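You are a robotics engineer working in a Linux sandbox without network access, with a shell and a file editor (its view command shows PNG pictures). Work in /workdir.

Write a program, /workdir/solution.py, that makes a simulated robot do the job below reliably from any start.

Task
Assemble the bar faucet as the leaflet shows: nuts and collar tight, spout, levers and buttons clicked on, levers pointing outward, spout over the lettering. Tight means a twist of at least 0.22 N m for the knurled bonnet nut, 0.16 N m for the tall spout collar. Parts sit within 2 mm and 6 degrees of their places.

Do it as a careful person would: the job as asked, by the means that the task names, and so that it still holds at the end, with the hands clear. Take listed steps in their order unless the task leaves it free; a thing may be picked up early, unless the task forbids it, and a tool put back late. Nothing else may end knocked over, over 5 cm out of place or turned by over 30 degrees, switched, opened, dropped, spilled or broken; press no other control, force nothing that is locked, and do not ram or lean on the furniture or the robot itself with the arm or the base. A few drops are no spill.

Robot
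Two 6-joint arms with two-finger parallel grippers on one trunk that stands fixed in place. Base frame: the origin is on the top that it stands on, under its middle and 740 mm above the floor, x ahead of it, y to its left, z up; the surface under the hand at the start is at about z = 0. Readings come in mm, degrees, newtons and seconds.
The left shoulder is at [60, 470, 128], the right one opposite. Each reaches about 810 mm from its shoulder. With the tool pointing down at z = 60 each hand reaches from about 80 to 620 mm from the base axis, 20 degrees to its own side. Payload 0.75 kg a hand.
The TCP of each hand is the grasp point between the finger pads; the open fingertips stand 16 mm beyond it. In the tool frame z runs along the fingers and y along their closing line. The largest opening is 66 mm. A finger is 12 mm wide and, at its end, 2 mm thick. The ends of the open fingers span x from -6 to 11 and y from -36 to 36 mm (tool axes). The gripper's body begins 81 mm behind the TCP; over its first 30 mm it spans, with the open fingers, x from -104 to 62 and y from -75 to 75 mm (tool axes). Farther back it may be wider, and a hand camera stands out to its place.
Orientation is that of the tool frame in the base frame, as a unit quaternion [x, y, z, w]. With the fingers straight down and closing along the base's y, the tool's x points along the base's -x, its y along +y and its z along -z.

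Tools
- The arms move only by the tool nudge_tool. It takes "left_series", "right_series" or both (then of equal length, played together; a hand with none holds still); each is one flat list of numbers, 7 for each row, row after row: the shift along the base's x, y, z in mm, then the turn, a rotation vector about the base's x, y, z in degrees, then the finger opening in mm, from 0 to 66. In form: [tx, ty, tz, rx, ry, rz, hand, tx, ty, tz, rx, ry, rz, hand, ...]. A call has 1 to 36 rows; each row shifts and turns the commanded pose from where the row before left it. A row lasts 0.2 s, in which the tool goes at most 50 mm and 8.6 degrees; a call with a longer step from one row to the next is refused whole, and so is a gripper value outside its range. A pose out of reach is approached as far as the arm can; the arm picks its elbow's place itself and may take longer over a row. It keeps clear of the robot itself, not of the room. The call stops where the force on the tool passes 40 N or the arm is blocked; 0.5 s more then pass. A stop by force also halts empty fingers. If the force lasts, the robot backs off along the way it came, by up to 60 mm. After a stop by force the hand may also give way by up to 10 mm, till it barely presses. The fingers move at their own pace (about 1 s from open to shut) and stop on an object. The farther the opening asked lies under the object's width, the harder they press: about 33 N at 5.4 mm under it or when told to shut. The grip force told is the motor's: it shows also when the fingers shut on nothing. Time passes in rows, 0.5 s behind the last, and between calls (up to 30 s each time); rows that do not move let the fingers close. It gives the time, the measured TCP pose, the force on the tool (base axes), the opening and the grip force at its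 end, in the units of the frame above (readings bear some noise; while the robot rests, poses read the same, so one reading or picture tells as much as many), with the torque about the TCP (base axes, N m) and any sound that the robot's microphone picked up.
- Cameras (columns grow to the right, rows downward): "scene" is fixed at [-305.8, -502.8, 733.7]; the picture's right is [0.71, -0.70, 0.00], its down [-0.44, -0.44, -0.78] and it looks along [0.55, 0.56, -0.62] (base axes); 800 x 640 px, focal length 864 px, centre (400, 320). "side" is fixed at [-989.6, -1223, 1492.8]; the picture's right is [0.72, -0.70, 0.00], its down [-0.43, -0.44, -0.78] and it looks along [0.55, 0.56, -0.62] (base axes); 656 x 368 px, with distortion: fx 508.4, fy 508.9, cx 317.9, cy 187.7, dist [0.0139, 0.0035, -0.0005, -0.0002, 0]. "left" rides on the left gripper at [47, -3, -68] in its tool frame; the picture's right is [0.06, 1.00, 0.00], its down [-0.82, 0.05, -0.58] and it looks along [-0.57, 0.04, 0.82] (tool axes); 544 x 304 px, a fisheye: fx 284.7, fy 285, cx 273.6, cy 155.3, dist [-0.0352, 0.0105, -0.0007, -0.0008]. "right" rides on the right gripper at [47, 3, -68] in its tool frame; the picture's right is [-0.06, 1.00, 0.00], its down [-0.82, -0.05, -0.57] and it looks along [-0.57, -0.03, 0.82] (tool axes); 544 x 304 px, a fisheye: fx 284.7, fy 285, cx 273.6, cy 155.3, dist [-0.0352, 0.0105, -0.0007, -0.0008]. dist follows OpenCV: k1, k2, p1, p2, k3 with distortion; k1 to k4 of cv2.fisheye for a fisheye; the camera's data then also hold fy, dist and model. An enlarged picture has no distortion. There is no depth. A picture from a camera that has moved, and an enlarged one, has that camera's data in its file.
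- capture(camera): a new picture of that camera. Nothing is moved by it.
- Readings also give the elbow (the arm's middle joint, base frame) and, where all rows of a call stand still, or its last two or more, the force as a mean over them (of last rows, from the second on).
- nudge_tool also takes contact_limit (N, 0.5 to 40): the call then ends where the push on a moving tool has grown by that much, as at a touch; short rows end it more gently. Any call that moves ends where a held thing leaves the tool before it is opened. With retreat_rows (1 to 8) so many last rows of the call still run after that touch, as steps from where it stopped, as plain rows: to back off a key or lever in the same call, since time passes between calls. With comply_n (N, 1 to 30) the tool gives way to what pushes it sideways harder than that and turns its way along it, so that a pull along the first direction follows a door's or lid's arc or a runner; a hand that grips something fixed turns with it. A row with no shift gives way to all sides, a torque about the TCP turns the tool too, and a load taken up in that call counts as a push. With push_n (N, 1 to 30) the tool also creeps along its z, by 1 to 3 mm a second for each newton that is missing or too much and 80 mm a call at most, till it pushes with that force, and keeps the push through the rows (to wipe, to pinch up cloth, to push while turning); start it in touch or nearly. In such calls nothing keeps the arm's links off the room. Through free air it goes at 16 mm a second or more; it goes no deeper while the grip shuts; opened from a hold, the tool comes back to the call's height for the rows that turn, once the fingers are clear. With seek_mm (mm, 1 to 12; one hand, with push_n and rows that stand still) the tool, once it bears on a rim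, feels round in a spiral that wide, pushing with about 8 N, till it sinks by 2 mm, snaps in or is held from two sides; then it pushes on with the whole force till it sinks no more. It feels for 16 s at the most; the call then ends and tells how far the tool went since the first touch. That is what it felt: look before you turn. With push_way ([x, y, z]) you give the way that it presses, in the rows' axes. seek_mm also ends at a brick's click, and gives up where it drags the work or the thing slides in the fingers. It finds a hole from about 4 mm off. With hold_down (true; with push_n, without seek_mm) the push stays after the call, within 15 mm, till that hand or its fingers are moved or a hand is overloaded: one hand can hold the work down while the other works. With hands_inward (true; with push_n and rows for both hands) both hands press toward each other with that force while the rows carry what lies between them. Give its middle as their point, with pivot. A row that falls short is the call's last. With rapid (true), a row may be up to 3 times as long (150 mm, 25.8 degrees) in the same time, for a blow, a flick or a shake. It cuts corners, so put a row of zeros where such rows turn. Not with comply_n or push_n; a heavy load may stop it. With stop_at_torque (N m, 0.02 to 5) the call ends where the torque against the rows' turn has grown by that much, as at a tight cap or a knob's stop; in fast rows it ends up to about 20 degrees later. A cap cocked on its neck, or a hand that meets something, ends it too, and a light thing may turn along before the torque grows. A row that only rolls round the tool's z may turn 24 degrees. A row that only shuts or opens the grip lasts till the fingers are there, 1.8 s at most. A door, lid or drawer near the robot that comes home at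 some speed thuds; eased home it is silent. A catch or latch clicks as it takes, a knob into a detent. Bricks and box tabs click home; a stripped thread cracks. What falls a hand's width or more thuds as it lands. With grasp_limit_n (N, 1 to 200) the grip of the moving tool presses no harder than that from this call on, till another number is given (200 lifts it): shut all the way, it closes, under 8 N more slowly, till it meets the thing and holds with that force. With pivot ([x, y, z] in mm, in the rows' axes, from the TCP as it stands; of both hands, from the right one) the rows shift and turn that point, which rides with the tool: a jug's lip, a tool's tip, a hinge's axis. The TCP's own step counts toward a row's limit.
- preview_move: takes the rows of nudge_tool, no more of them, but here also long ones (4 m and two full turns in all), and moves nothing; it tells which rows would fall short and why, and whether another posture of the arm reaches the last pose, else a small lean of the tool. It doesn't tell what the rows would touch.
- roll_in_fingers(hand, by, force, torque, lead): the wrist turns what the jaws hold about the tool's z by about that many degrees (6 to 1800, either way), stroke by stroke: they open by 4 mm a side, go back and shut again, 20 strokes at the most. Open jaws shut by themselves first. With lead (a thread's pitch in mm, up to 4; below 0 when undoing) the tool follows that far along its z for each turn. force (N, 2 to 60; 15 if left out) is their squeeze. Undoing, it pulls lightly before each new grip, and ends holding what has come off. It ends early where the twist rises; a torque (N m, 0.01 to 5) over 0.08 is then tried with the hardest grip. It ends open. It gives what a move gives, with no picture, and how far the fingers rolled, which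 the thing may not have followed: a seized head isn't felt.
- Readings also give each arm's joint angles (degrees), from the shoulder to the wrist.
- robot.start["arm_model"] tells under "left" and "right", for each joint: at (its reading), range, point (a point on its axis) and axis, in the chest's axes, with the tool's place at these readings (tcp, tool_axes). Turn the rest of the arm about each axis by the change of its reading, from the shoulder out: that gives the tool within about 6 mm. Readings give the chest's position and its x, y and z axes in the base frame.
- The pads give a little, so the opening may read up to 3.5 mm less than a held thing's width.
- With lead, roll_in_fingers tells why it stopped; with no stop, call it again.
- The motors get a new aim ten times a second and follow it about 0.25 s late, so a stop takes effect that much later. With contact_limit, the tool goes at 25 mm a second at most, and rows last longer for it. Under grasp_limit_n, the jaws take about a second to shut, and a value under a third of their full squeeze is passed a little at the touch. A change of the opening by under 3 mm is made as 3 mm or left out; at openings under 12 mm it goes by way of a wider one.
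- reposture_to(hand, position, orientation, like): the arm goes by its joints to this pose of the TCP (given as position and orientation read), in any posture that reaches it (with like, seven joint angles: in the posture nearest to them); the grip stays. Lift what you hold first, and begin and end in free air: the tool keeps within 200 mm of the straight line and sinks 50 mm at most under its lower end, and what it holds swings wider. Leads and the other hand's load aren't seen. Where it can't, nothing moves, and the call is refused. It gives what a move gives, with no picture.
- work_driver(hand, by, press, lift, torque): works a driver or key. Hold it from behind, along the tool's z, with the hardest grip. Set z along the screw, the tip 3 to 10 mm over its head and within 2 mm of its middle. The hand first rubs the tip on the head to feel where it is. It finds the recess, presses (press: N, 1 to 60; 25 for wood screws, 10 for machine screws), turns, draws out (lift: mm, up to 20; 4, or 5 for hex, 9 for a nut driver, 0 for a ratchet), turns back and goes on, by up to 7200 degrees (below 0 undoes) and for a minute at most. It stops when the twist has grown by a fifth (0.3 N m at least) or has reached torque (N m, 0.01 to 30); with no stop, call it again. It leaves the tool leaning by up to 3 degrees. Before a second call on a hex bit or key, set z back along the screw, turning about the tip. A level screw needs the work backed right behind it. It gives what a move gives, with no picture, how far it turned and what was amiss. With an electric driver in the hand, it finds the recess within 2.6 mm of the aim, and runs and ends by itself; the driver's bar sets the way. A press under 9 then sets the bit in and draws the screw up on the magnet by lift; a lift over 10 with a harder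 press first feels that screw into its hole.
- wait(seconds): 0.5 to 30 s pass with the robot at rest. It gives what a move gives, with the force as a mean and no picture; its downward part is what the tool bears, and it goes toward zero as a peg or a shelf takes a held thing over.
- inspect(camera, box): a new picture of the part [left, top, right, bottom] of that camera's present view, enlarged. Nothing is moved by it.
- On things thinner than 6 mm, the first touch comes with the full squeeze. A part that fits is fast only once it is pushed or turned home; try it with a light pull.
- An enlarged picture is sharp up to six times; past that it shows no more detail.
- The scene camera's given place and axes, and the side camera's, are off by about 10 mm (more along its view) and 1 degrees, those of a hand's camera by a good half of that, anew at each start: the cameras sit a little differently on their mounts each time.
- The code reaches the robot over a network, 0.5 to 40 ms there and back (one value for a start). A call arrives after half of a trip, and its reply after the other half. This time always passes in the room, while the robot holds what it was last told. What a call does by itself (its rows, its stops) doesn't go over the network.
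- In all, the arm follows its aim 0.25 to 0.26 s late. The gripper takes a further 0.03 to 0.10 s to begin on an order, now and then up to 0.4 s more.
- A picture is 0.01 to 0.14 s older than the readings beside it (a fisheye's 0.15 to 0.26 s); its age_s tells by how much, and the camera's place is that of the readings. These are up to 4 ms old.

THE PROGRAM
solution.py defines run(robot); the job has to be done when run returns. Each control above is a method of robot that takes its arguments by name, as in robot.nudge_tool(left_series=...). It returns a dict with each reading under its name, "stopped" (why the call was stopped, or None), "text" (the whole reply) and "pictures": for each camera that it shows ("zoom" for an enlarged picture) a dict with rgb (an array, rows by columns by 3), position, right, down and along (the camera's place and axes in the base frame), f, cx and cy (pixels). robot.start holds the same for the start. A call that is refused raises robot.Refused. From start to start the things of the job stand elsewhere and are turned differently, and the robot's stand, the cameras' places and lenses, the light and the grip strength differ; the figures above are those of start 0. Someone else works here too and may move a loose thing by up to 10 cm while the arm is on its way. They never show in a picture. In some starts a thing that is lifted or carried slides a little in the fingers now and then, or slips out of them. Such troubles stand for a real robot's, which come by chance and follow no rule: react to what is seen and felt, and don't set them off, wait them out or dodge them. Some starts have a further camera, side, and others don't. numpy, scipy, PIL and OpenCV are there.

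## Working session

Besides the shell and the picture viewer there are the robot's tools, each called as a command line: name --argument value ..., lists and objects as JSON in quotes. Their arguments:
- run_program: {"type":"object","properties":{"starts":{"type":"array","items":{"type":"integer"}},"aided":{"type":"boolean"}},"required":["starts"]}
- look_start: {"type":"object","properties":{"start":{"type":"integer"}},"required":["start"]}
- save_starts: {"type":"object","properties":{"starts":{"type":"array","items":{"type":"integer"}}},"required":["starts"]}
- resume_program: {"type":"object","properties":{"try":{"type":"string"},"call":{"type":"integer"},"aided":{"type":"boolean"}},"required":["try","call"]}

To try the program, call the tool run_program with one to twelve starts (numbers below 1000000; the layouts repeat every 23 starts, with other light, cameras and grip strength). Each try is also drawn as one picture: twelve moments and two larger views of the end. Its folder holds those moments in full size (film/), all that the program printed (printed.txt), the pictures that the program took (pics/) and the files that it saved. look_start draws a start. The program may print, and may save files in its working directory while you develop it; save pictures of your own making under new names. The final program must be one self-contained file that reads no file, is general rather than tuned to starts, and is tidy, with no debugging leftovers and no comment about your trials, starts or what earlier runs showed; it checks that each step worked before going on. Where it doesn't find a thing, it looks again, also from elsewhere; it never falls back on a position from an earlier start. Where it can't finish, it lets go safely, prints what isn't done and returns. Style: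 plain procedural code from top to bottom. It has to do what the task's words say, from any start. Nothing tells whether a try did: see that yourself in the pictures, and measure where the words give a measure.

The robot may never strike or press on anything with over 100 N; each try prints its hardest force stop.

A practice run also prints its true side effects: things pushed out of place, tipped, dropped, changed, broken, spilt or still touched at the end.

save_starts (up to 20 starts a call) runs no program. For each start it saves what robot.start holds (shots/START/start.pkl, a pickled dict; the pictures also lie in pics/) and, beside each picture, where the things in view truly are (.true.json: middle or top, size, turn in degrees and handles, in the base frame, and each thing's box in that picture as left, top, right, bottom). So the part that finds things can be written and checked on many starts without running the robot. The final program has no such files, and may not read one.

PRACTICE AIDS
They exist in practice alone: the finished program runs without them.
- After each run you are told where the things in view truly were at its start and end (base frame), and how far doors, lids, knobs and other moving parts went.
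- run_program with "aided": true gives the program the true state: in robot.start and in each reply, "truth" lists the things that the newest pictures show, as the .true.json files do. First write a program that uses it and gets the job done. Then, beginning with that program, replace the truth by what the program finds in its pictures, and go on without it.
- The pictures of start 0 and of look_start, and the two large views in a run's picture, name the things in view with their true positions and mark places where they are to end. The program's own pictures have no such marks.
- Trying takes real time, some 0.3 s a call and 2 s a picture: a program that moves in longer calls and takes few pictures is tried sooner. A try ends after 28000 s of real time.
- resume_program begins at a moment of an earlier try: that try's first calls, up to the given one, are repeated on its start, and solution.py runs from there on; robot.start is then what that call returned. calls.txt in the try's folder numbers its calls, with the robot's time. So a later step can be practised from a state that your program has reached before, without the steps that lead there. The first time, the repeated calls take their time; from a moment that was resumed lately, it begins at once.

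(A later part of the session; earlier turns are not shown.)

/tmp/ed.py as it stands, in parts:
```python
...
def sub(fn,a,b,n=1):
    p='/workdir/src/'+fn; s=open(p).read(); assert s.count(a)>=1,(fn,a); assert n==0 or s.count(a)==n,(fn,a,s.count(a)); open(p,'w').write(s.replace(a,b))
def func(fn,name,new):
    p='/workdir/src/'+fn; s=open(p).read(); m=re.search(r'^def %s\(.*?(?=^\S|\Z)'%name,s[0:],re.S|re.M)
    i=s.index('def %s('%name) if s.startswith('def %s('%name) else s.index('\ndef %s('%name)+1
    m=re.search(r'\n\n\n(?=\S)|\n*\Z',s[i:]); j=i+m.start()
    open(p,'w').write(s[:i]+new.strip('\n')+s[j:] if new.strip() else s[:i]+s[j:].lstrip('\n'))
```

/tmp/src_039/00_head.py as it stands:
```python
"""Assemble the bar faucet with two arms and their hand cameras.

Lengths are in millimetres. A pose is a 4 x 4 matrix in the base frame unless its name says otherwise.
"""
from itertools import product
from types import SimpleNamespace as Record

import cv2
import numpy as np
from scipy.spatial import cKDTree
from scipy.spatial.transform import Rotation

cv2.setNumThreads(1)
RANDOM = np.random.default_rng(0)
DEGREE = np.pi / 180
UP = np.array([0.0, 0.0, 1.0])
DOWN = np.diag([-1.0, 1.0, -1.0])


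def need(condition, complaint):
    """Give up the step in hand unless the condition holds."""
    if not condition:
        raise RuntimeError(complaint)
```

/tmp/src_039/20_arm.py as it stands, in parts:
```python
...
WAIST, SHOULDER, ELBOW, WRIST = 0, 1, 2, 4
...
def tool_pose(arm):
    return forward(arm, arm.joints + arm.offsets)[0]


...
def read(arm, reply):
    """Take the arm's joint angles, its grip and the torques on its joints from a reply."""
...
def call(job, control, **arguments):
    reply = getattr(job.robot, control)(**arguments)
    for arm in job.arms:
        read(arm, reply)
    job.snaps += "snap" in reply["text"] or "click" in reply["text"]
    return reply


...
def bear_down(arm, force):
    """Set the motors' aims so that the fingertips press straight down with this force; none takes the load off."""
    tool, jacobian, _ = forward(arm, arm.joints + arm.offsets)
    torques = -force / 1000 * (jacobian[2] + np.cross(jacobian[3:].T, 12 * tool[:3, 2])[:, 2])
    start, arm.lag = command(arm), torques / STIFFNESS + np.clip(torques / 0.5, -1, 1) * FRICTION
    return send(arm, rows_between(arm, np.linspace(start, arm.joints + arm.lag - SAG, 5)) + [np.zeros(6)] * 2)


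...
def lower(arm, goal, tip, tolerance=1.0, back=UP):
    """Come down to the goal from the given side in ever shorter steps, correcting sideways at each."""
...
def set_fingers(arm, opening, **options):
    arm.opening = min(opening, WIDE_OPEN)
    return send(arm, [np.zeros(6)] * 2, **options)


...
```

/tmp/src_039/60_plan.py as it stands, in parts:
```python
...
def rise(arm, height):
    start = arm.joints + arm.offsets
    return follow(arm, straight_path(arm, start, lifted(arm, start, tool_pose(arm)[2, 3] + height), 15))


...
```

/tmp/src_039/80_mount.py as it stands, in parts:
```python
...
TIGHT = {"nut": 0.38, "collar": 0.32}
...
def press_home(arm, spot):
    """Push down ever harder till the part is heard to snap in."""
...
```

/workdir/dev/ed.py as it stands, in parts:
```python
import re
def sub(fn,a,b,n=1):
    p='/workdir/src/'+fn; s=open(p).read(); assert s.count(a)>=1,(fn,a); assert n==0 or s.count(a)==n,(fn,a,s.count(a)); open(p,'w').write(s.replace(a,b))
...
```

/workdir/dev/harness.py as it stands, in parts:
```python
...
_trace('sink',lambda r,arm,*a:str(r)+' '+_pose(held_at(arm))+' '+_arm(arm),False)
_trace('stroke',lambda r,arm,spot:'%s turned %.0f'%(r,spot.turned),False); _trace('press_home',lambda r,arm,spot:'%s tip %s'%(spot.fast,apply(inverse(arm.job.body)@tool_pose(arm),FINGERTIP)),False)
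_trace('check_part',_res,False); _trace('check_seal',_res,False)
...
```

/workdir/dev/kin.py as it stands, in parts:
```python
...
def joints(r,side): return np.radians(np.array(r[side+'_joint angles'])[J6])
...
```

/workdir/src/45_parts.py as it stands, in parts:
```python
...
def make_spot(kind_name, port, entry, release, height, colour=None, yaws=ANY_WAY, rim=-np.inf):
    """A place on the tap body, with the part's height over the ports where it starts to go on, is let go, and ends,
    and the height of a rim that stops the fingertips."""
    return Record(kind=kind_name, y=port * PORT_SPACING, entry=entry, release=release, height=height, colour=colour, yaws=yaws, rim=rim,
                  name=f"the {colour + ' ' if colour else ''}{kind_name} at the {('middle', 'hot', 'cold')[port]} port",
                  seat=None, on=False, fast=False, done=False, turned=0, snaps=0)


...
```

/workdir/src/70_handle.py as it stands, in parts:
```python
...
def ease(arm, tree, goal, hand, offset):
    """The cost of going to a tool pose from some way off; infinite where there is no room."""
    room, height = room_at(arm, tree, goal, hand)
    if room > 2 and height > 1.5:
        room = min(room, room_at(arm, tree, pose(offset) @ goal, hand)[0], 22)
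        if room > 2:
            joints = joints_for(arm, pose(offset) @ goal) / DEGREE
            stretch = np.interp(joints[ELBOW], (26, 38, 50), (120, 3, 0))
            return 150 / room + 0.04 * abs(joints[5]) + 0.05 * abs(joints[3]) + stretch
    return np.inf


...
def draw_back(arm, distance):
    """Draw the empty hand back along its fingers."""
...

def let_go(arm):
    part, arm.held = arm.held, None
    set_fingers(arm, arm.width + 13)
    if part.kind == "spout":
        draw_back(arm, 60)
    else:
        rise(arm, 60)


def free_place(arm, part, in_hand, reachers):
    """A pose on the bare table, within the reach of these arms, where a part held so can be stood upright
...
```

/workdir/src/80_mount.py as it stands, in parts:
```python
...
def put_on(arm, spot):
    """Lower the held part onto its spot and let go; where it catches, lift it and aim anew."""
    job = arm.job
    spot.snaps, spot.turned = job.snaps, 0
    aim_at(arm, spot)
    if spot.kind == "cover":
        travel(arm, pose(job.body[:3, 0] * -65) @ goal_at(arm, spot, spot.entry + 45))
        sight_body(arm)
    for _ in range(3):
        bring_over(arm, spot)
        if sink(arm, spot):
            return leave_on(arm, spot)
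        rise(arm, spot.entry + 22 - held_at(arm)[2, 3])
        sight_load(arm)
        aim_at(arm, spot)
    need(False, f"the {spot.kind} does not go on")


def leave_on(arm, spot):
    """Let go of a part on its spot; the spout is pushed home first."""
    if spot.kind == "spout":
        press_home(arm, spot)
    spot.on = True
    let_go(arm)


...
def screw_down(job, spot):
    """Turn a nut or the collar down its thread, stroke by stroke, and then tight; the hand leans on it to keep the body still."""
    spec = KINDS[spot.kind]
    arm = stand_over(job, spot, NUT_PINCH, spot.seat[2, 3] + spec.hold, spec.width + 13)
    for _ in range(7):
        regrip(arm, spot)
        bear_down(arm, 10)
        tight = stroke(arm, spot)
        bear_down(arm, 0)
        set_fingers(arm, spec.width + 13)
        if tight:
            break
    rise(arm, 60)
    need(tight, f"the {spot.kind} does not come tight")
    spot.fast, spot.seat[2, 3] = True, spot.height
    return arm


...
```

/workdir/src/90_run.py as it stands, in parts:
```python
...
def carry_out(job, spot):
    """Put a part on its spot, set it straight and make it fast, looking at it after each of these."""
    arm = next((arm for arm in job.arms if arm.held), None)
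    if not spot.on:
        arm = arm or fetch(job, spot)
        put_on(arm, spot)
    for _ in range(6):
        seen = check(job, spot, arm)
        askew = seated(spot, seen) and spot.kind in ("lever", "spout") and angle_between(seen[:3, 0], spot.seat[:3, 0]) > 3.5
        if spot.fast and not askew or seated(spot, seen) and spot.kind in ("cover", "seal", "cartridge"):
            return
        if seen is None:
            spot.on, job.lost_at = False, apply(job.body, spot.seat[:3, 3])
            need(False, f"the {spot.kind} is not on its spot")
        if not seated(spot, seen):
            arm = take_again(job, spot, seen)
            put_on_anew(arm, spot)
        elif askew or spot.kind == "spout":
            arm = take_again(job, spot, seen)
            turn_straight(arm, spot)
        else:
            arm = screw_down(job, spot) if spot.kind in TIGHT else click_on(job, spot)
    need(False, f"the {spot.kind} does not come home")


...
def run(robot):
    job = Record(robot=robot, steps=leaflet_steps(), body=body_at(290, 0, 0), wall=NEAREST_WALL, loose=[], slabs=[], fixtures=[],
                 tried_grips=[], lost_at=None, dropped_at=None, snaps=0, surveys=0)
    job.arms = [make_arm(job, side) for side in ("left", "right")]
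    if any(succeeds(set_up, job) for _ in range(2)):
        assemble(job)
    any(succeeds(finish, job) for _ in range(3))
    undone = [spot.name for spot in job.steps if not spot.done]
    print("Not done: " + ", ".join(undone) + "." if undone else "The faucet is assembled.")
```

```bash
cd /workdir && cat dev/ed.py dev/pl.py && cat > /tmp/e1.py <<'EOF'
exec(open('dev/ed.py').read())
sub('00_head.py','from itertools import product','import re\nfrom itertools import product')
sub('20_arm.py','''    job.snaps += "snap" in reply["text"] or "click" in reply["text"]
''','''    # A part snaps or clicks as it goes home, and pops as it comes off again.
    for sound in re.findall("snap|click|pop", str(reply.get("heard"))):
        job.clicked = sound != "pop"
''')
sub('45_parts.py','seat=None, on=False, fast=False, done=False, turned=0, snaps=0)','seat=None, on=False, turned=0, tight=False, done=False)')
sub('80_mount.py','    spot.snaps, spot.turned = job.snaps, 0\n','    job.clicked, spot.turned = False, 0\n')
sub('80_mount.py','''        press_home(arm, spot)
    spot.on = True''','''        press_home(arm)
    spot.on = True''')
sub('80_mount.py','spot.fast, spot.seat[2, 3] = True, spot.height','spot.tight, spot.seat[2, 3] = True, spot.height')
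func('80_mount.py','press_home','''def press_home(arm):
    """Push down ever harder till the part is heard to snap in."""
    for force in (10, 15, 20, 24, 27, 27):
        if not arm.job.clicked:
            bear_down(arm, force)
    bear_down(arm, 0)
''')
sub('80_mount.py','''    press_home(arm, spot)
    rise(arm, 60)''','''    press_home(arm)
    rise(arm, 60)''')
sub('90_run.py','''        if spot.fast and not askew or''','''        fast = spot.tight if spot.kind in TIGHT else job.clicked
        if fast and not askew or''')
sub('90_run.py','snaps=0, surveys=0','clicked=False, surveys=0')
func('70_handle.py','let_go','''def let_go(arm):
    """Open the fingers and leave; they are centred on the spout's tube first, so as not to drag it up."""
    part, arm.held, here = arm.held, None, tool_pose(arm)
    set_fingers(arm, arm.width + 13)
    if part.kind == "spout":
        lower(arm, here, np.zeros(3), 2.5, -here[:3, 2])
        draw_back(arm, 60)
    else:
        rise(arm, 60)
''')
sub('70_handle.py','''            stretch = np.interp(joints[ELBOW], (26, 38, 50), (120, 3, 0))
''','''            stretch = np.interp(joints[ELBOW], (26, 38, 50), (120, 3, 0)) + np.interp(joints[WRIST], (12, 25, 35), (25, 3, 0))
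''')
EOF
cp -r src /tmp/src_pre10; python dev/pl.py 039_start12 039_start14 039_start17 039_start19 039_start22 037_start11 > /tmp/pl_before.txt 2>&1; python /tmp/e1.py; grep -n "snaps\|\.fast" src/*.py dev/harness.py dev/off.py | cut -c1-160
```

```text
import re
def sub(fn,a,b,n=1):
    p='/workdir/src/'+fn; s=open(p).read(); assert s.count(a)>=1,(fn,a); assert n==0 or s.count(a)==n,(fn,a,s.count(a)); open(p,'w').write(s.replace(a,b))
def func(fn,name,new):
    p='/workdir/src/'+fn; s=open(p).read(); m=re.search(r'^def %s\(.*?(?=^\S|\Z)'%name,s[0:],re.S|re.M)
    i=s.index('def %s('%name) if s.startswith('def %s('%name) else s.index('\ndef %s('%name)+1
    m=re.search(r'\n\n\n(?=\S)|\n*\Z',s[i:]); j=i+m.start()
    open(p,'w').write(s[:i]+new.strip('\n')+s[j:] if new.strip() else s[:i]+s[j:].lstrip('\n'))
exec(open('dev/off.py').read())
for run in sys.argv[1:]:
    D=open_run(run); w=[w for w in D['world'] if 'carry_out' in w['tag']][0]; job=set_world(D,w['call'])
    sp=[p for p in job.loose if p.kind=='spout']
    hs=[s for s in job.slabs if s.pose[2,3]>30]
    job.wall=float(np.clip(hs[0].pose[1,3]+HOLDER_TO_WALL,NEAREST_WALL,SIDE_LIMIT)) if hs else 575
    # rebuild own-base slabs
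    feet=[pose(a.pivots[0]*[1,1,0]) for a in job.arms]
    job.slabs=[s for s in job.slabs if abs(s.half[0]-125)<1 or s.pose[2,3]>30]+[Record(pose=raised(f,BOARD_TOP)@pose(rotation=about('z',y)),half=BASE_PLATE_HALF) for f in feet for y in range(0,180,45)]
    print(run,'wall',job.wall)
    job.steps=leaflet_steps()
    for spot in job.steps:
        t=time.time(); c=candidates(job,spot); p=None
        for part in c:
            p=plan_for(job,part,spot,job.arms)
            if p: break
        if not c: print('  ',spot.name,'no part'); continue
        arm=p.arm if p else nearest_arm(job,middle_of(part))
        try: g=viewpoint(arm,middle_of(part),145+KINDS[part.kind].reach); vp='vp d%.0f lean %.0f'%(np.linalg.norm(apply(g,arm.mount[:3,3])-middle_of(part)),angle_between(g[:3,2],-UP))
        except Exception as e: vp=str(e)
        print('  %-9s'%spot.kind,middle_of(part).round(),'tilt %.0f'%angle_between(part.pose[:3,2],UP),p and '%s c%.0f sl%.0f %s'%(p.arm.side,getattr(p,'cost',-1),p.grip.slant,'' if p.place is None else 'place %s'%p.place[:2,3]),vp,'%.1fs'%(time.time()-t),flush=True)
        forget(job,part); spot.on=True; spot.seat=pose((0,spot.y,spot.height),about('z',spot.yaws[0]))
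src/20_arm.py:104:    # A part snaps or clicks as it goes home, and pops as it comes off again.
dev/harness.py:76:_trace('stroke',lambda r,arm,spot:'%s turned %.0f'%(r,spot.turned),False); _trace('press_home',lambda r,arm,spot:'%s tip %s'%(spot.fast,apply(
dev/off.py:23:    job=D['job']=Record(robot=Record(start=D['start']),body=np.eye(4),snaps=0,surveys=1,wall=575.,tried_grips=[],lost_at=None,dropped_at=None); jo
```

```bash
cd /workdir && sed -i "s/_trace('press_home',lambda r,arm,spot:'%s tip %s'%(spot.fast,/_trace('press_home',lambda r,arm:'%s tip %s'%(arm.job.clicked,/" dev/harness.py && python dev/pl.py 039_start12 039_start14 039_start17 039_start19 039_start22 037_start11 > /tmp/pl_after.txt 2>&1; diff <(sed 's/ [0-9.]*s$//' /tmp/pl_before.txt) <(sed 's/ [0-9.]*s$//' /tmp/pl_after.txt); wc -l /tmp/pl_after.txt; ./mk
```

```text
25c25
<   collar    [ 181. -192.   28.] tilt 90 left c56 sl45  vp d170 lean 20
---
>   collar    [ 181. -192.   28.] tilt 90 left c59 sl45  vp d170 lean 20
90 /tmp/pl_after.txt
```

run_program --starts '[36,42,45,34,48,59,65,68,40,31,32,33]'

```text
start 36: the program ran to its end; ended at 1524 s after 984 calls; force stops 0; side effects: none; picture: runs/040_start36/film.png
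truly, at the start (base frame, mm): brass tap body middle [323.0, -3.0, 36.0], turned -89.0 degrees; chrome deck cover middle [398.0, 217.0, 18.0], turned -151.0 degrees; seat seal middle [267.0, 211.0, 15.0], turned -61.0 degrees; seat seal middle [324.0, 445.0, 5.0], turned 66.0 degrees; seat seal middle [147.0, 64.0, 5.0], turned -176.0 degrees; valve cartridge middle [325.0, 305.0, 33.0], turned -90.0 degrees; valve cartridge middle [518.0, 340.0, 10.0], turned -90.0 degrees; knurled bonnet nut middle [225.0, -110.0, 16.0], turned -77.0 degrees; knurled bonnet nut middle [443.0, -105.0, 16.0], turned -66.0 degrees; tall spout collar middle [420.0, -388.0, 18.0], turned 129.0 degrees; red banded lever middle [310.0, -202.0, 24.0], turned -90.0 degrees; blue banded lever middle [155.0, -331.0, 14.0], turned 160.0 degrees; index button middle [430.0, -165.0, 16.0], turned -90.0 degrees; index button middle [430.0, -225.0, 16.0], turned -90.0 degrees; gooseneck spout middle [375.0, -310.0, 100.0], turned -90.0 degrees; valve parts board middle [335.0, 260.0, 5.0], turned -90.0 degrees
truly, at the end (base frame, mm): brass tap body middle [322.0, -5.0, 36.0], turned -89.0 degrees; chrome deck cover middle [323.0, -4.0, 44.0], turned 91.0 degrees; seat seal middle [321.0, 46.0, 51.0], turned -75.0 degrees; seat seal middle [322.0, -5.0, 51.0], turned 164.0 degrees; valve cartridge middle [321.0, 46.0, 80.0], turned -119.0 degrees; valve cartridge middle [322.0, -56.0, 80.0], turned 125.0 degrees; knurled bonnet nut middle [321.0, 46.0, 70.0], turned -73.0 degrees; knurled bonnet nut middle [323.0, -55.0, 70.0], turned -62.0 degrees; tall spout collar middle [322.0, -5.0, 76.0], turned -99.0 degrees; red banded lever middle [321.0, 71.0, 101.0], turned -89.0 degrees;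 blue banded lever middle [323.0, -80.0, 101.0], turned -89.0 degrees; index button middle [321.0, 46.0, 116.0], turned -43.0 degrees; index button middle [323.0, -55.0, 116.0], turned -67.0 degrees; gooseneck spout middle [281.0, -6.0, 146.0], turned -88.0 degrees; valve parts board middle [335.0, 260.0, 5.0], turned -90.0 degrees; spout parts board middle [335.0, -240.0, 27.0], turned -90.0 degrees
The faucet is assembled.
calls 984 pics 348 real 2262 cpu 294

start 42: the program ran to its end; ended at 1636 s after 1070 calls; force stops 0; side effects: none; picture: runs/040_start42/film.png
truly, at the start (base frame, mm): brass tap body middle [314.0, 14.0, 36.0], turned -89.0 degrees; chrome deck cover middle [291.0, 216.0, 18.0], turned -27.0 degrees; seat seal middle [115.0, 162.0, 5.0], turned -151.0 degrees; seat seal middle [277.0, 312.0, 15.0], turned -76.0 degrees; seat seal middle [158.0, 70.0, 5.0], turned -94.0 degrees; valve cartridge middle [323.0, 312.0, 33.0], turned -89.0 degrees; valve cartridge middle [407.0, 437.0, 10.0], turned -158.0 degrees; knurled bonnet nut middle [401.0, -388.0, 17.0], turned -174.0 degrees; knurled bonnet nut middle [194.0, -119.0, 20.0], turned -77.0 degrees; tall spout collar middle [204.0, -388.0, 18.0], turned -47.0 degrees; red banded lever middle [310.0, -202.0, 24.0], turned -90.0 degrees; blue banded lever middle [432.0, 98.0, 14.0], turned 74.0 degrees; index button middle [430.0, -165.0, 16.0], turned -90.0 degrees; index button middle [430.0, -225.0, 16.0], turned -90.0 degrees; gooseneck spout middle [375.0, -310.0, 100.0], turned -90.0 degrees; spout parts board middle [335.0, -240.0, 27.0], turned -90.0 degrees
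truly, at the end (base frame, mm): brass tap body middle [312.0, 16.0, 36.0], turned -89.0 degrees; chrome deck cover middle [311.0, 16.0, 44.0], turned -89.0 degrees; seat seal middle [312.0, -34.0, 51.0], turned 52.0 degrees; seat seal middle [311.0, 67.0, 51.0], turned -116.0 degrees; seat seal middle [312.0, 16.0, 51.0], turned -74.0 degrees; valve cartridge middle [311.0, 67.0, 80.0], turned -118.0 degrees; valve cartridge middle [312.0, -34.0, 80.0], turned -176.0 degrees; knurled bonnet nut middle [313.0, -35.0, 70.0], turned -160.0 degrees; knurled bonnet nut middle [311.0, 67.0, 70.0], turned -119.0 degrees; tall spout collar middle [312.0, 16.0, 76.0], turned -72.0 degrees; red banded lever middle [310.0, 92.0, 101.0], turned -89.0 degrees; blue banded lever middle [313.0, -59.0, 101.0], turned -88.0 degrees; index button middle [311.0, 67.0, 116.0], turned -43.0 degrees; index button middle [313.0, -35.0, 116.0], turned -59.0 degrees; gooseneck spout middle [270.0, 16.0, 146.0], turned -90.0 degrees; valve parts board middle [334.0, 267.0, 5.0], turned -89.0 degrees
#258 seal-1: the seal is no longer there
#310 seal-1: the seal had to be pushed down
The faucet is assembled.
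calls 1070 pics 371 real 2331 cpu 290

start 45: the program ran to its end; ended at 2033 s after 1280 calls; force stops 0; side effects: none; picture: runs/040_start45/film.png
truly, at the start (base frame, mm): brass tap body middle [321.0, 14.0, 36.0], turned -87.0 degrees; chrome deck cover middle [488.0, 290.0, 17.0], turned -5.0 degrees; seat seal middle [200.0, -74.0, 5.0], turned -121.0 degrees; seat seal middle [400.0, 193.0, 15.0], turned -145.0 degrees; seat seal middle [339.0, 199.0, 15.0], turned 132.0 degrees; valve cartridge middle [337.0, 310.0, 33.0], turned -85.0 degrees; valve cartridge middle [181.0, 155.0, 23.0], turned -113.0 degrees; knurled bonnet nut middle [304.0, -383.0, 16.0], turned 39.0 degrees; knurled bonnet nut middle [480.0, -294.0, 16.0], turned 180.0 degrees; tall spout collar middle [448.0, -55.0, 18.0], turned 54.0 degrees; red banded lever middle [310.0, -202.0, 24.0], turned -90.0 degrees; blue banded lever middle [386.0, -390.0, 10.0], turned -26.0 degrees; index button middle [430.0, -165.0, 16.0], turned -90.0 degrees; index button middle [430.0, -225.0, 16.0], turned -90.0 degrees; gooseneck spout middle [375.0, -310.0, 100.0], turned -90.0 degrees; valve parts board middle [352.0, 266.0, 5.0], turned -85.0 degrees
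truly, at the end (base frame, mm): brass tap body middle [318.0, 10.0, 36.0], turned -89.0 degrees; chrome deck cover middle [318.0, 11.0, 44.0], turned -89.0 degrees; seat seal middle [318.0, 10.0, 51.0], turned -103.0 degrees; seat seal middle [319.0, -40.0, 51.0], turned 26.0 degrees; seat seal middle [316.0, 61.0, 51.0], turned 119.0 degrees; valve cartridge middle [317.0, 61.0, 80.0], turned -114.0 degrees; valve cartridge middle [319.0, -40.0, 80.0], turned -127.0 degrees; knurled bonnet nut middle [319.0, -40.0, 70.0], turned 151.0 degrees; knurled bonnet nut middle [317.0, 61.0, 70.0], turned 48.0 degrees; tall spout collar middle [318.0, 10.0, 76.0], turned -59.0 degrees; red banded lever middle [316.0, 86.0, 101.0], turned -89.0 degrees; blue banded lever middle [320.0, -65.0, 101.0], turned -88.0 degrees; index button middle [317.0, 61.0, 116.0], turned -44.0 degrees; index button middle [319.0, -40.0, 116.0], turned -63.0 degrees; gooseneck spout middle [277.0, 9.0, 146.0], turned -88.0 degrees; valve parts board middle [352.0, 266.0, 5.0], turned -85.0 degrees
#765 leve-1: the lever is no longer there
#780 leve-1: the lever is no longer there
#795 leve-1: the lever is no longer there
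#810 leve-1: the lever is no longer there
#826 leve-1: the lever is no longer there
#849 leve-1: the lever is no longer there
#865 leve-1: the lever is no longer there
#878 leve-1: the lever is no longer there
#1008 butt1: the button is no longer there
The faucet is assembled.
calls 1280 pics 534 real 2899 cpu 423

start 34: the program ran to its end; ended at 1603 s after 1030 calls; force stops 0; side effects: none; picture: runs/040_start34/film.png
truly, at the start (base frame, mm): brass tap body middle [325.0, 10.0, 36.0], turned -90.0 degrees; chrome deck cover middle [433.0, 236.0, 18.0], turned -65.0 degrees; seat seal middle [241.0, 422.0, 5.0], turned 108.0 degrees; seat seal middle [445.0, 351.0, 15.0], turned 60.0 degrees; seat seal middle [463.0, 23.0, 5.0], turned -101.0 degrees; valve cartridge middle [325.0, 305.0, 33.0], turned -90.0 degrees; valve cartridge middle [418.0, 122.0, 23.0], turned 110.0 degrees; knurled bonnet nut middle [420.0, -386.0, 16.0], turned -118.0 degrees; knurled bonnet nut middle [224.0, -281.0, 26.0], turned -176.0 degrees; tall spout collar middle [378.0, -236.0, 28.0], turned -19.0 degrees; red banded lever middle [310.0, -202.0, 24.0], turned -90.0 degrees; blue banded lever middle [272.0, -385.0, 11.0], turned -77.0 degrees; index button middle [430.0, -165.0, 16.0], turned -90.0 degrees; index button middle [430.0, -225.0, 16.0], turned -90.0 degrees; gooseneck spout middle [375.0, -310.0, 100.0], turned -90.0 degrees; valve parts board middle [335.0, 260.0, 5.0], turned -90.0 degrees
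truly, at the end (base frame, mm): brass tap body middle [321.0, 12.0, 36.0], turned -90.0 degrees; chrome deck cover middle [321.0, 12.0, 44.0], turned -90.0 degrees; seat seal middle [322.0, 12.0, 51.0], turned -113.0 degrees; valve cartridge middle [321.0, 63.0, 80.0], turned -119.0 degrees; valve cartridge middle [322.0, -39.0, 80.0], turned 35.0 degrees; knurled bonnet nut middle [322.0, -39.0, 70.0], turned -24.0 degrees; knurled bonnet nut middle [321.0, 63.0, 70.0], turned -144.0 degrees; tall spout collar middle [321.0, 12.0, 76.0], turned -141.0 degrees; red banded lever middle [321.0, 87.0, 101.0], turned -90.0 degrees; blue banded lever middle [322.0, -64.0, 101.0], turned -89.0 degrees; index button middle [321.0, 63.0, 116.0], turned -74.0 degrees; index button middle [322.0, -39.0, 116.0], turned -59.0 degrees; gooseneck spout middle [280.0, 11.0, 146.0], turned -89.0 degrees; valve parts board middle [335.0, 260.0, 5.0], turned -90.0 degrees; spout parts board middle [335.0, -240.0, 27.0], turned -90.0 degrees
#671 coll0: the collar does not go on
The faucet is assembled.
calls 1030 pics 373 real 2334 cpu 309

start 48: the program ran to its end; ended at 1403 s after 879 calls; force stops 0; side effects: none; picture: runs/040_start48/film.png
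truly, at the start (base frame, mm): brass tap body middle [275.0, -40.0, 36.0], turned -90.0 degrees; chrome deck cover middle [112.0, 312.0, 8.0], turned -114.0 degrees; seat seal middle [173.0, 56.0, 5.0], turned -58.0 degrees; seat seal middle [366.0, 9.0, 5.0], turned -154.0 degrees; seat seal middle [205.0, 381.0, 5.0], turned -103.0 degrees; valve cartridge middle [275.0, 255.0, 33.0], turned -90.0 degrees; valve cartridge middle [365.0, 79.0, 23.0], turned 113.0 degrees; knurled bonnet nut middle [409.0, -87.0, 16.0], turned -84.0 degrees; knurled bonnet nut middle [230.0, -431.0, 16.0], turned -109.0 degrees; tall spout collar middle [66.0, -298.0, 18.0], turned -33.0 degrees; red banded lever middle [260.0, -252.0, 24.0], turned -90.0 degrees; blue banded lever middle [97.0, -197.0, 14.0], turned -142.0 degrees; index button middle [380.0, -215.0, 16.0], turned -90.0 degrees; index button middle [380.0, -275.0, 16.0], turned -90.0 degrees; gooseneck spout middle [325.0, -360.0, 100.0], turned -90.0 degrees; valve parts board middle [285.0, 210.0, 5.0], turned -90.0 degrees
truly, at the end (base frame, mm): brass tap body middle [273.0, -43.0, 36.0], turned -91.0 degrees; chrome deck cover middle [272.0, -42.0, 44.0], turned 89.0 degrees; seat seal middle [273.0, 8.0, 51.0], turned -110.0 degrees; seat seal middle [273.0, -43.0, 51.0], turned -91.0 degrees; seat seal middle [272.0, -94.0, 51.0], turned 30.0 degrees; valve cartridge middle [273.0, 8.0, 80.0], turned -105.0 degrees; valve cartridge middle [273.0, -94.0, 80.0], turned 52.0 degrees; knurled bonnet nut middle [273.0, 8.0, 70.0], turned -112.0 degrees; knurled bonnet nut middle [272.0, -94.0, 70.0], turned 12.0 degrees; tall spout collar middle [273.0, -43.0, 76.0], turned -8.0 degrees; red banded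 lever middle [273.0, 33.0, 101.0], turned -90.0 degrees; blue banded lever middle [272.0, -119.0, 101.0], turned -90.0 degrees; index button middle [273.0, 8.0, 116.0], turned -76.0 degrees; index button middle [272.0, -94.0, 116.0], turned -61.0 degrees; gooseneck spout middle [232.0, -42.0, 146.0], turned -91.0 degrees; spout parts board middle [285.0, -290.0, 27.0], turned -90.0 degrees
The faucet is assembled.
calls 879 pics 314 real 2122 cpu 258

start 59: the program ran to its end; ended at 1488 s after 949 calls; force stops 0; side effects: none; picture: runs/040_start59/film.png
truly, at the start (base frame, mm): brass tap body middle [323.0, -3.0, 36.0], turned -89.0 degrees; chrome deck cover middle [398.0, 217.0, 18.0], turned -151.0 degrees; seat seal middle [267.0, 211.0, 15.0], turned -61.0 degrees; seat seal middle [323.0, 445.0, 5.0], turned 66.0 degrees; seat seal middle [147.0, 64.0, 5.0], turned -176.0 degrees; valve cartridge middle [325.0, 305.0, 33.0], turned -90.0 degrees; valve cartridge middle [518.0, 340.0, 10.0], turned -90.0 degrees; knurled bonnet nut middle [225.0, -110.0, 16.0], turned -77.0 degrees; knurled bonnet nut middle [443.0, -105.0, 16.0], turned -66.0 degrees; tall spout collar middle [420.0, -388.0, 18.0], turned 129.0 degrees; red banded lever middle [310.0, -202.0, 24.0], turned -90.0 degrees; blue banded lever middle [155.0, -331.0, 14.0], turned 160.0 degrees; index button middle [430.0, -165.0, 16.0], turned -90.0 degrees; index button middle [430.0, -225.0, 16.0], turned -90.0 degrees; gooseneck spout middle [375.0, -310.0, 100.0], turned -90.0 degrees; valve parts board middle [335.0, 260.0, 5.0], turned -90.0 degrees
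truly, at the end (base frame, mm): brass tap body middle [322.0, -2.0, 36.0], turned -89.0 degrees; chrome deck cover middle [322.0, -2.0, 44.0], turned 91.0 degrees; seat seal middle [321.0, 49.0, 51.0], turned -74.0 degrees; seat seal middle [323.0, -53.0, 51.0], turned -15.0 degrees; seat seal middle [322.0, -3.0, 51.0], turned 167.0 degrees; valve cartridge middle [321.0, 48.0, 80.0], turned -119.0 degrees; knurled bonnet nut middle [321.0, 48.0, 70.0], turned -73.0 degrees; knurled bonnet nut middle [323.0, -53.0, 70.0], turned -61.0 degrees; tall spout collar middle [322.0, -2.0, 76.0], turned -81.0 degrees; red banded lever middle [321.0, 73.0, 101.0], turned -89.0 degrees; blue banded lever middle [323.0, -78.0, 101.0], turned -90.0 degrees; index button middle [321.0, 48.0, 116.0], turned -48.0 degrees; index button middle [323.0, -53.0, 116.0], turned -58.0 degrees; gooseneck spout middle [281.0, -4.0, 146.0], turned -89.0 degrees; valve parts board middle [335.0, 260.0, 5.0], turned -90.0 degrees; spout parts board middle [335.0, -240.0, 27.0], turned -90.0 degrees
The faucet is assembled.
calls 949 pics 334 real 2113 cpu 270

start 65: the program ran to its end; ended at 1759 s after 1151 calls; force stops 0; side effects: none; picture: runs/040_start65/film.png
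truly, at the start (base frame, mm): brass tap body middle [314.0, 14.0, 36.0], turned -89.0 degrees; chrome deck cover middle [291.0, 216.0, 18.0], turned -27.0 degrees; seat seal middle [115.0, 162.0, 5.0], turned -151.0 degrees; seat seal middle [277.0, 312.0, 15.0], turned -76.0 degrees; seat seal middle [158.0, 70.0, 5.0], turned -94.0 degrees; valve cartridge middle [323.0, 312.0, 33.0], turned -89.0 degrees; valve cartridge middle [407.0, 437.0, 10.0], turned -158.0 degrees; knurled bonnet nut middle [401.0, -388.0, 17.0], turned -174.0 degrees; knurled bonnet nut middle [194.0, -119.0, 20.0], turned -77.0 degrees; tall spout collar middle [204.0, -388.0, 18.0], turned -47.0 degrees; red banded lever middle [310.0, -202.0, 24.0], turned -90.0 degrees; blue banded lever middle [432.0, 98.0, 14.0], turned 74.0 degrees; index button middle [430.0, -165.0, 16.0], turned -90.0 degrees; index button middle [430.0, -225.0, 16.0], turned -90.0 degrees; gooseneck spout middle [375.0, -310.0, 100.0], turned -90.0 degrees; valve parts board middle [334.0, 267.0, 5.0], turned -89.0 degrees
truly, at the end (base frame, mm): brass tap body middle [312.0, 15.0, 36.0], turned -89.0 degrees; chrome deck cover middle [313.0, 16.0, 44.0], turned -89.0 degrees; seat seal middle [314.0, -36.0, 51.0], turned 32.0 degrees; seat seal middle [312.0, 15.0, 51.0], turned -71.0 degrees; knurled bonnet nut middle [314.0, -36.0, 70.0], turned -129.0 degrees; knurled bonnet nut middle [311.0, 66.0, 70.0], turned -116.0 degrees; tall spout collar middle [312.0, 15.0, 76.0], turned 80.0 degrees; red banded lever middle [310.0, 90.0, 101.0], turned -88.0 degrees; blue banded lever middle [315.0, -61.0, 101.0], turned -88.0 degrees; index button middle [311.0, 66.0, 116.0], turned -13.0 degrees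; index button middle [314.0, -36.0, 116.0], turned -61.0 degrees; gooseneck spout middle [271.0, 15.0, 146.0], turned -90.0 degrees; valve parts board middle [334.0, 267.0, 5.0], turned -89.0 degrees; spout parts board middle [335.0, -240.0, 27.0], turned -90.0 degrees
#365 cart-1: the fingers missed the cartridge
#976 butt1: the button does not go on
The faucet is assembled.
calls 1151 pics 400 real 2452 cpu 320

start 68: the program ran to its end; ended at 1638 s after 1053 calls; force stops 1, the hardest at 40 N; side effects: none; picture: runs/040_start68/film.png
truly, at the start (base frame, mm): brass tap body middle [321.0, 14.0, 36.0], turned -87.0 degrees; chrome deck cover middle [488.0, 290.0, 17.0], turned -5.0 degrees; seat seal middle [200.0, -74.0, 5.0], turned -121.0 degrees; seat seal middle [400.0, 193.0, 15.0], turned -145.0 degrees; seat seal middle [339.0, 199.0, 15.0], turned 132.0 degrees; valve cartridge middle [337.0, 310.0, 33.0], turned -85.0 degrees; valve cartridge middle [181.0, 155.0, 23.0], turned -113.0 degrees; knurled bonnet nut middle [304.0, -383.0, 16.0], turned 39.0 degrees; knurled bonnet nut middle [480.0, -294.0, 16.0], turned 180.0 degrees; tall spout collar middle [448.0, -55.0, 18.0], turned 54.0 degrees; red banded lever middle [310.0, -202.0, 24.0], turned -90.0 degrees; blue banded lever middle [386.0, -390.0, 10.0], turned -26.0 degrees; index button middle [430.0, -165.0, 16.0], turned -90.0 degrees; index button middle [430.0, -225.0, 16.0], turned -90.0 degrees; gooseneck spout middle [375.0, -310.0, 100.0], turned -90.0 degrees; spout parts board middle [335.0, -240.0, 27.0], turned -90.0 degrees
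truly, at the end (base frame, mm): brass tap body middle [319.0, 13.0, 36.0], turned -88.0 degrees; chrome deck cover middle [318.0, 14.0, 44.0], turned -88.0 degrees; seat seal middle [319.0, 14.0, 51.0], turned -103.0 degrees; seat seal middle [321.0, -37.0, 51.0], turned 32.0 degrees; seat seal middle [317.0, 64.0, 51.0], turned 117.0 degrees; valve cartridge middle [317.0, 64.0, 80.0], turned -113.0 degrees; valve cartridge middle [320.0, -37.0, 80.0], turned -159.0 degrees; knurled bonnet nut middle [320.0, -37.0, 70.0], turned 150.0 degrees; knurled bonnet nut middle [317.0, 64.0, 70.0], turned 79.0 degrees; tall spout collar middle [319.0, 13.0, 76.0], turned -67.0 degrees; red banded lever middle [316.0, 89.0, 101.0], turned -88.0 degrees; blue banded lever middle [321.0, -62.0, 101.0], turned -88.0 degrees; index button middle [317.0, 64.0, 116.0], turned -40.0 degrees; index button middle [320.0, -37.0, 116.0], turned -58.0 degrees; gooseneck spout middle [277.0, 11.0, 146.0], turned -87.0 degrees; valve parts board middle [352.0, 266.0, 5.0], turned -85.0 degrees
#390 cart-1: the fingers missed the cartridge
The faucet is assembled.
calls 1053 pics 359 real 2376 cpu 309

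start 40: the program ran to its end; ended at 1595 s after 1018 calls; force stops 0; side effects: none; picture: runs/040_start40/film.png
truly, at the start (base frame, mm): brass tap body middle [325.0, 5.0, 36.0], turned -88.0 degrees; chrome deck cover middle [383.0, 313.0, 18.0], turned 94.0 degrees; seat seal middle [449.0, 418.0, 5.0], turned -76.0 degrees; seat seal middle [232.0, 323.0, 15.0], turned -85.0 degrees; seat seal middle [430.0, 74.0, 5.0], turned 39.0 degrees; valve cartridge middle [313.0, 301.0, 33.0], turned -95.0 degrees; valve cartridge middle [483.0, 287.0, 23.0], turned -118.0 degrees; knurled bonnet nut middle [215.0, -93.0, 16.0], turned -118.0 degrees; knurled bonnet nut middle [190.0, -377.0, 16.0], turned -20.0 degrees; tall spout collar middle [497.0, -291.0, 18.0], turned -16.0 degrees; red banded lever middle [310.0, -202.0, 24.0], turned -90.0 degrees; blue banded lever middle [239.0, -298.0, 24.0], turned 120.0 degrees; index button middle [430.0, -165.0, 16.0], turned -90.0 degrees; index button middle [430.0, -225.0, 16.0], turned -90.0 degrees; gooseneck spout middle [375.0, -310.0, 100.0], turned -90.0 degrees; spout parts board middle [335.0, -240.0, 27.0], turned -90.0 degrees
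truly, at the end (base frame, mm): brass tap body middle [321.0, 7.0, 36.0], turned -87.0 degrees; chrome deck cover middle [320.0, 7.0, 44.0], turned 93.0 degrees; valve cartridge middle [319.0, 57.0, 80.0], turned -122.0 degrees; valve cartridge middle [324.0, -44.0, 80.0], turned 139.0 degrees; knurled bonnet nut middle [318.0, 58.0, 70.0], turned -82.0 degrees; knurled bonnet nut middle [323.0, -44.0, 70.0], turned -165.0 degrees; tall spout collar middle [321.0, 7.0, 76.0], turned -77.0 degrees; red banded lever middle [317.0, 82.0, 101.0], turned -87.0 degrees; blue banded lever middle [324.0, -68.0, 101.0], turned -88.0 degrees; index button middle [318.0, 58.0, 116.0], turned -43.0 degrees; index button middle [323.0, -44.0, 116.0], turned -72.0 degrees; gooseneck spout middle [280.0, 5.0, 146.0], turned -87.0 degrees; valve parts board middle [320.0, 255.0, 5.0], turned -95.0 degrees; spout parts board middle [335.0, -240.0, 27.0], turned -90.0 degrees; leaflet middle [590.0, 7.0, 133.0], turned -92.0 degrees
The faucet is assembled.
calls 1018 pics 346 real 2298 cpu 288

start 31: the program ran to its end; ended at 1633 s after 1067 calls; force stops 1, the hardest at 40 N; side effects: none; picture: runs/040_start31/film.png
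truly, at the start (base frame, mm): brass tap body middle [274.0, -36.0, 36.0], turned -86.0 degrees; chrome deck cover middle [372.0, 298.0, 18.0], turned 92.0 degrees; seat seal middle [158.0, 138.0, 5.0], turned -68.0 degrees; seat seal middle [131.0, 259.0, 5.0], turned -31.0 degrees; seat seal middle [100.0, 150.0, 5.0], turned 52.0 degrees; valve cartridge middle [303.0, 252.0, 33.0], turned -90.0 degrees; valve cartridge middle [177.0, 259.0, 23.0], turned -66.0 degrees; knurled bonnet nut middle [188.0, -262.0, 26.0], turned -70.0 degrees; knurled bonnet nut middle [421.0, -123.0, 16.0], turned 134.0 degrees; tall spout collar middle [103.0, -292.0, 18.0], turned 135.0 degrees; red banded lever middle [265.0, -242.0, 24.0], turned -90.0 degrees; blue banded lever middle [271.0, -457.0, 14.0], turned -22.0 degrees; index button middle [385.0, -205.0, 16.0], turned -90.0 degrees; index button middle [385.0, -265.0, 16.0], turned -90.0 degrees; gooseneck spout middle [330.0, -350.0, 100.0], turned -90.0 degrees; valve parts board middle [313.0, 207.0, 5.0], turned -90.0 degrees
truly, at the end (base frame, mm): brass tap body middle [272.0, -40.0, 36.0], turned -86.0 degrees; chrome deck cover middle [272.0, -40.0, 44.0], turned 93.0 degrees; seat seal middle [269.0, 12.0, 51.0], turned -59.0 degrees; seat seal middle [275.0, -90.0, 51.0], turned 21.0 degrees; seat seal middle [272.0, -40.0, 51.0], turned 44.0 degrees; valve cartridge middle [268.0, 11.0, 80.0], turned -117.0 degrees; valve cartridge middle [275.0, -90.0, 80.0], turned -18.0 degrees; knurled bonnet nut middle [275.0, -90.0, 70.0], turned -83.0 degrees; knurled bonnet nut middle [268.0, 11.0, 70.0], turned 126.0 degrees; tall spout collar middle [272.0, -40.0, 76.0], turned -94.0 degrees; red banded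 lever middle [267.0, 36.0, 101.0], turned -86.0 degrees; blue banded lever middle [276.0, -115.0, 101.0], turned -86.0 degrees; index button middle [268.0, 11.0, 116.0], turned -93.0 degrees; index button middle [275.0, -90.0, 116.0], turned -54.0 degrees; gooseneck spout middle [230.0, -41.0, 146.0], turned -88.0 degrees; spout parts board middle [290.0, -279.0, 27.0], turned -90.0 degrees
#273 seal-1: the seal is no longer there
#723 coll0: the collar does not go on
The faucet is assembled.
calls 1067 pics 377 real 2451 cpu 320

start 32: the program ran to its end; ended at 1510 s after 937 calls; force stops 0; side effects: none; picture: runs/040_start32/film.png
truly, at the start (base frame, mm): brass tap body middle [325.0, 10.0, 36.0], turned -90.0 degrees; chrome deck cover middle [446.0, 91.0, 14.0], turned -94.0 degrees; seat seal middle [504.0, 261.0, 5.0], turned 116.0 degrees; seat seal middle [89.0, 92.0, 5.0], turned -6.0 degrees; seat seal middle [230.0, 83.0, 5.0], turned -150.0 degrees; valve cartridge middle [325.0, 305.0, 33.0], turned -90.0 degrees; valve cartridge middle [169.0, 274.0, 23.0], turned -89.0 degrees; knurled bonnet nut middle [383.0, -373.0, 16.0], turned -146.0 degrees; knurled bonnet nut middle [492.0, -275.0, 16.0], turned 120.0 degrees; tall spout collar middle [290.0, -391.0, 18.0], turned -117.0 degrees; red banded lever middle [310.0, -202.0, 24.0], turned -90.0 degrees; blue banded lever middle [451.0, -47.0, 14.0], turned -36.0 degrees; index button middle [430.0, -165.0, 16.0], turned -90.0 degrees; index button middle [430.0, -225.0, 16.0], turned -90.0 degrees; gooseneck spout middle [375.0, -310.0, 100.0], turned -90.0 degrees; valve parts board middle [335.0, 260.0, 5.0], turned -90.0 degrees
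truly, at the end (base frame, mm): brass tap body middle [322.0, 12.0, 36.0], turned -90.0 degrees; chrome deck cover middle [321.0, 12.0, 44.0], turned -90.0 degrees; seat seal middle [322.0, 12.0, 51.0], turned -32.0 degrees; seat seal middle [322.0, 62.0, 51.0], turned 150.0 degrees; valve cartridge middle [322.0, 62.0, 80.0], turned -120.0 degrees; valve cartridge middle [322.0, -39.0, 80.0], turned -133.0 degrees; knurled bonnet nut middle [322.0, -39.0, 70.0], turned -23.0 degrees; knurled bonnet nut middle [322.0, 63.0, 70.0], turned -177.0 degrees; tall spout collar middle [322.0, 12.0, 76.0], turned -104.0 degrees; red banded lever middle [322.0, 87.0, 101.0], turned -90.0 degrees; blue banded lever middle [322.0, -64.0, 101.0], turned -90.0 degrees; index button middle [322.0, 63.0, 116.0], turned -45.0 degrees; index button middle [322.0, -39.0, 116.0], turned -110.0 degrees; gooseneck spout middle [281.0, 12.0, 146.0], turned -90.0 degrees; valve parts board middle [335.0, 260.0, 5.0], turned -90.0 degrees; spout parts board middle [334.0, -240.0, 27.0], turned -90.0 degrees
#830 butt-1: the button is no longer there
The faucet is assembled.
calls 937 pics 340 real 2253 cpu 297

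start 33: the program ran to its end; ended at 1540 s after 995 calls; force stops 0; side effects: none; picture: runs/040_start33/film.png
truly, at the start (base frame, mm): brass tap body middle [301.0, 6.0, 36.0], turned -83.0 degrees; chrome deck cover middle [429.0, 264.0, 18.0], turned 113.0 degrees; seat seal middle [453.0, 64.0, 5.0], turned -79.0 degrees; seat seal middle [292.0, 279.0, 15.0], turned -106.0 degrees; seat seal middle [364.0, 175.0, 15.0], turned 39.0 degrees; valve cartridge middle [322.0, 324.0, 33.0], turned -83.0 degrees; valve cartridge middle [413.0, -94.0, 23.0], turned -168.0 degrees; knurled bonnet nut middle [244.0, -400.0, 16.0], turned 153.0 degrees; knurled bonnet nut middle [175.0, -133.0, 16.0], turned 117.0 degrees; tall spout collar middle [166.0, -237.0, 18.0], turned -164.0 degrees; red banded lever middle [310.0, -202.0, 24.0], turned -90.0 degrees; blue banded lever middle [370.0, -208.0, 24.0], turned -90.0 degrees; index button middle [430.0, -165.0, 16.0], turned -90.0 degrees; index button middle [430.0, -225.0, 16.0], turned -90.0 degrees; gooseneck spout middle [375.0, -310.0, 100.0], turned -90.0 degrees; spout parts board middle [335.0, -240.0, 27.0], turned -90.0 degrees
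truly, at the end (base frame, mm): brass tap body middle [297.0, 0.0, 36.0], turned -85.0 degrees; chrome deck cover middle [297.0, 0.0, 44.0], turned 95.0 degrees; seat seal middle [292.0, 51.0, 51.0], turned -68.0 degrees; seat seal middle [297.0, 1.0, 51.0], turned -1.0 degrees; valve cartridge middle [301.0, -50.0, 80.0], turned -127.0 degrees; knurled bonnet nut middle [301.0, -50.0, 70.0], turned -158.0 degrees; knurled bonnet nut middle [292.0, 51.0, 70.0], turned 130.0 degrees; tall spout collar middle [297.0, 0.0, 76.0], turned -1.0 degrees; red banded lever middle [290.0, 76.0, 101.0], turned -85.0 degrees; blue banded lever middle [303.0, -75.0, 101.0], turned -85.0 degrees; index button middle [292.0, 51.0, 116.0], turned -55.0 degrees; index button middle [301.0, -50.0, 116.0], turned -54.0 degrees; gooseneck spout middle [256.0, -4.0, 146.0], turned -85.0 degrees; valve parts board middle [337.0, 280.0, 5.0], turned -83.0 degrees; spout parts board middle [334.0, -240.0, 27.0], turned -90.0 degrees
#231 seal0: the seal is no longer there
#377 nut1: the nut slipped out of the fingers
#431 nut1: the nut slipped out of the fingers
The faucet is assembled.
calls 995 pics 360 real 2381 cpu 318
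```

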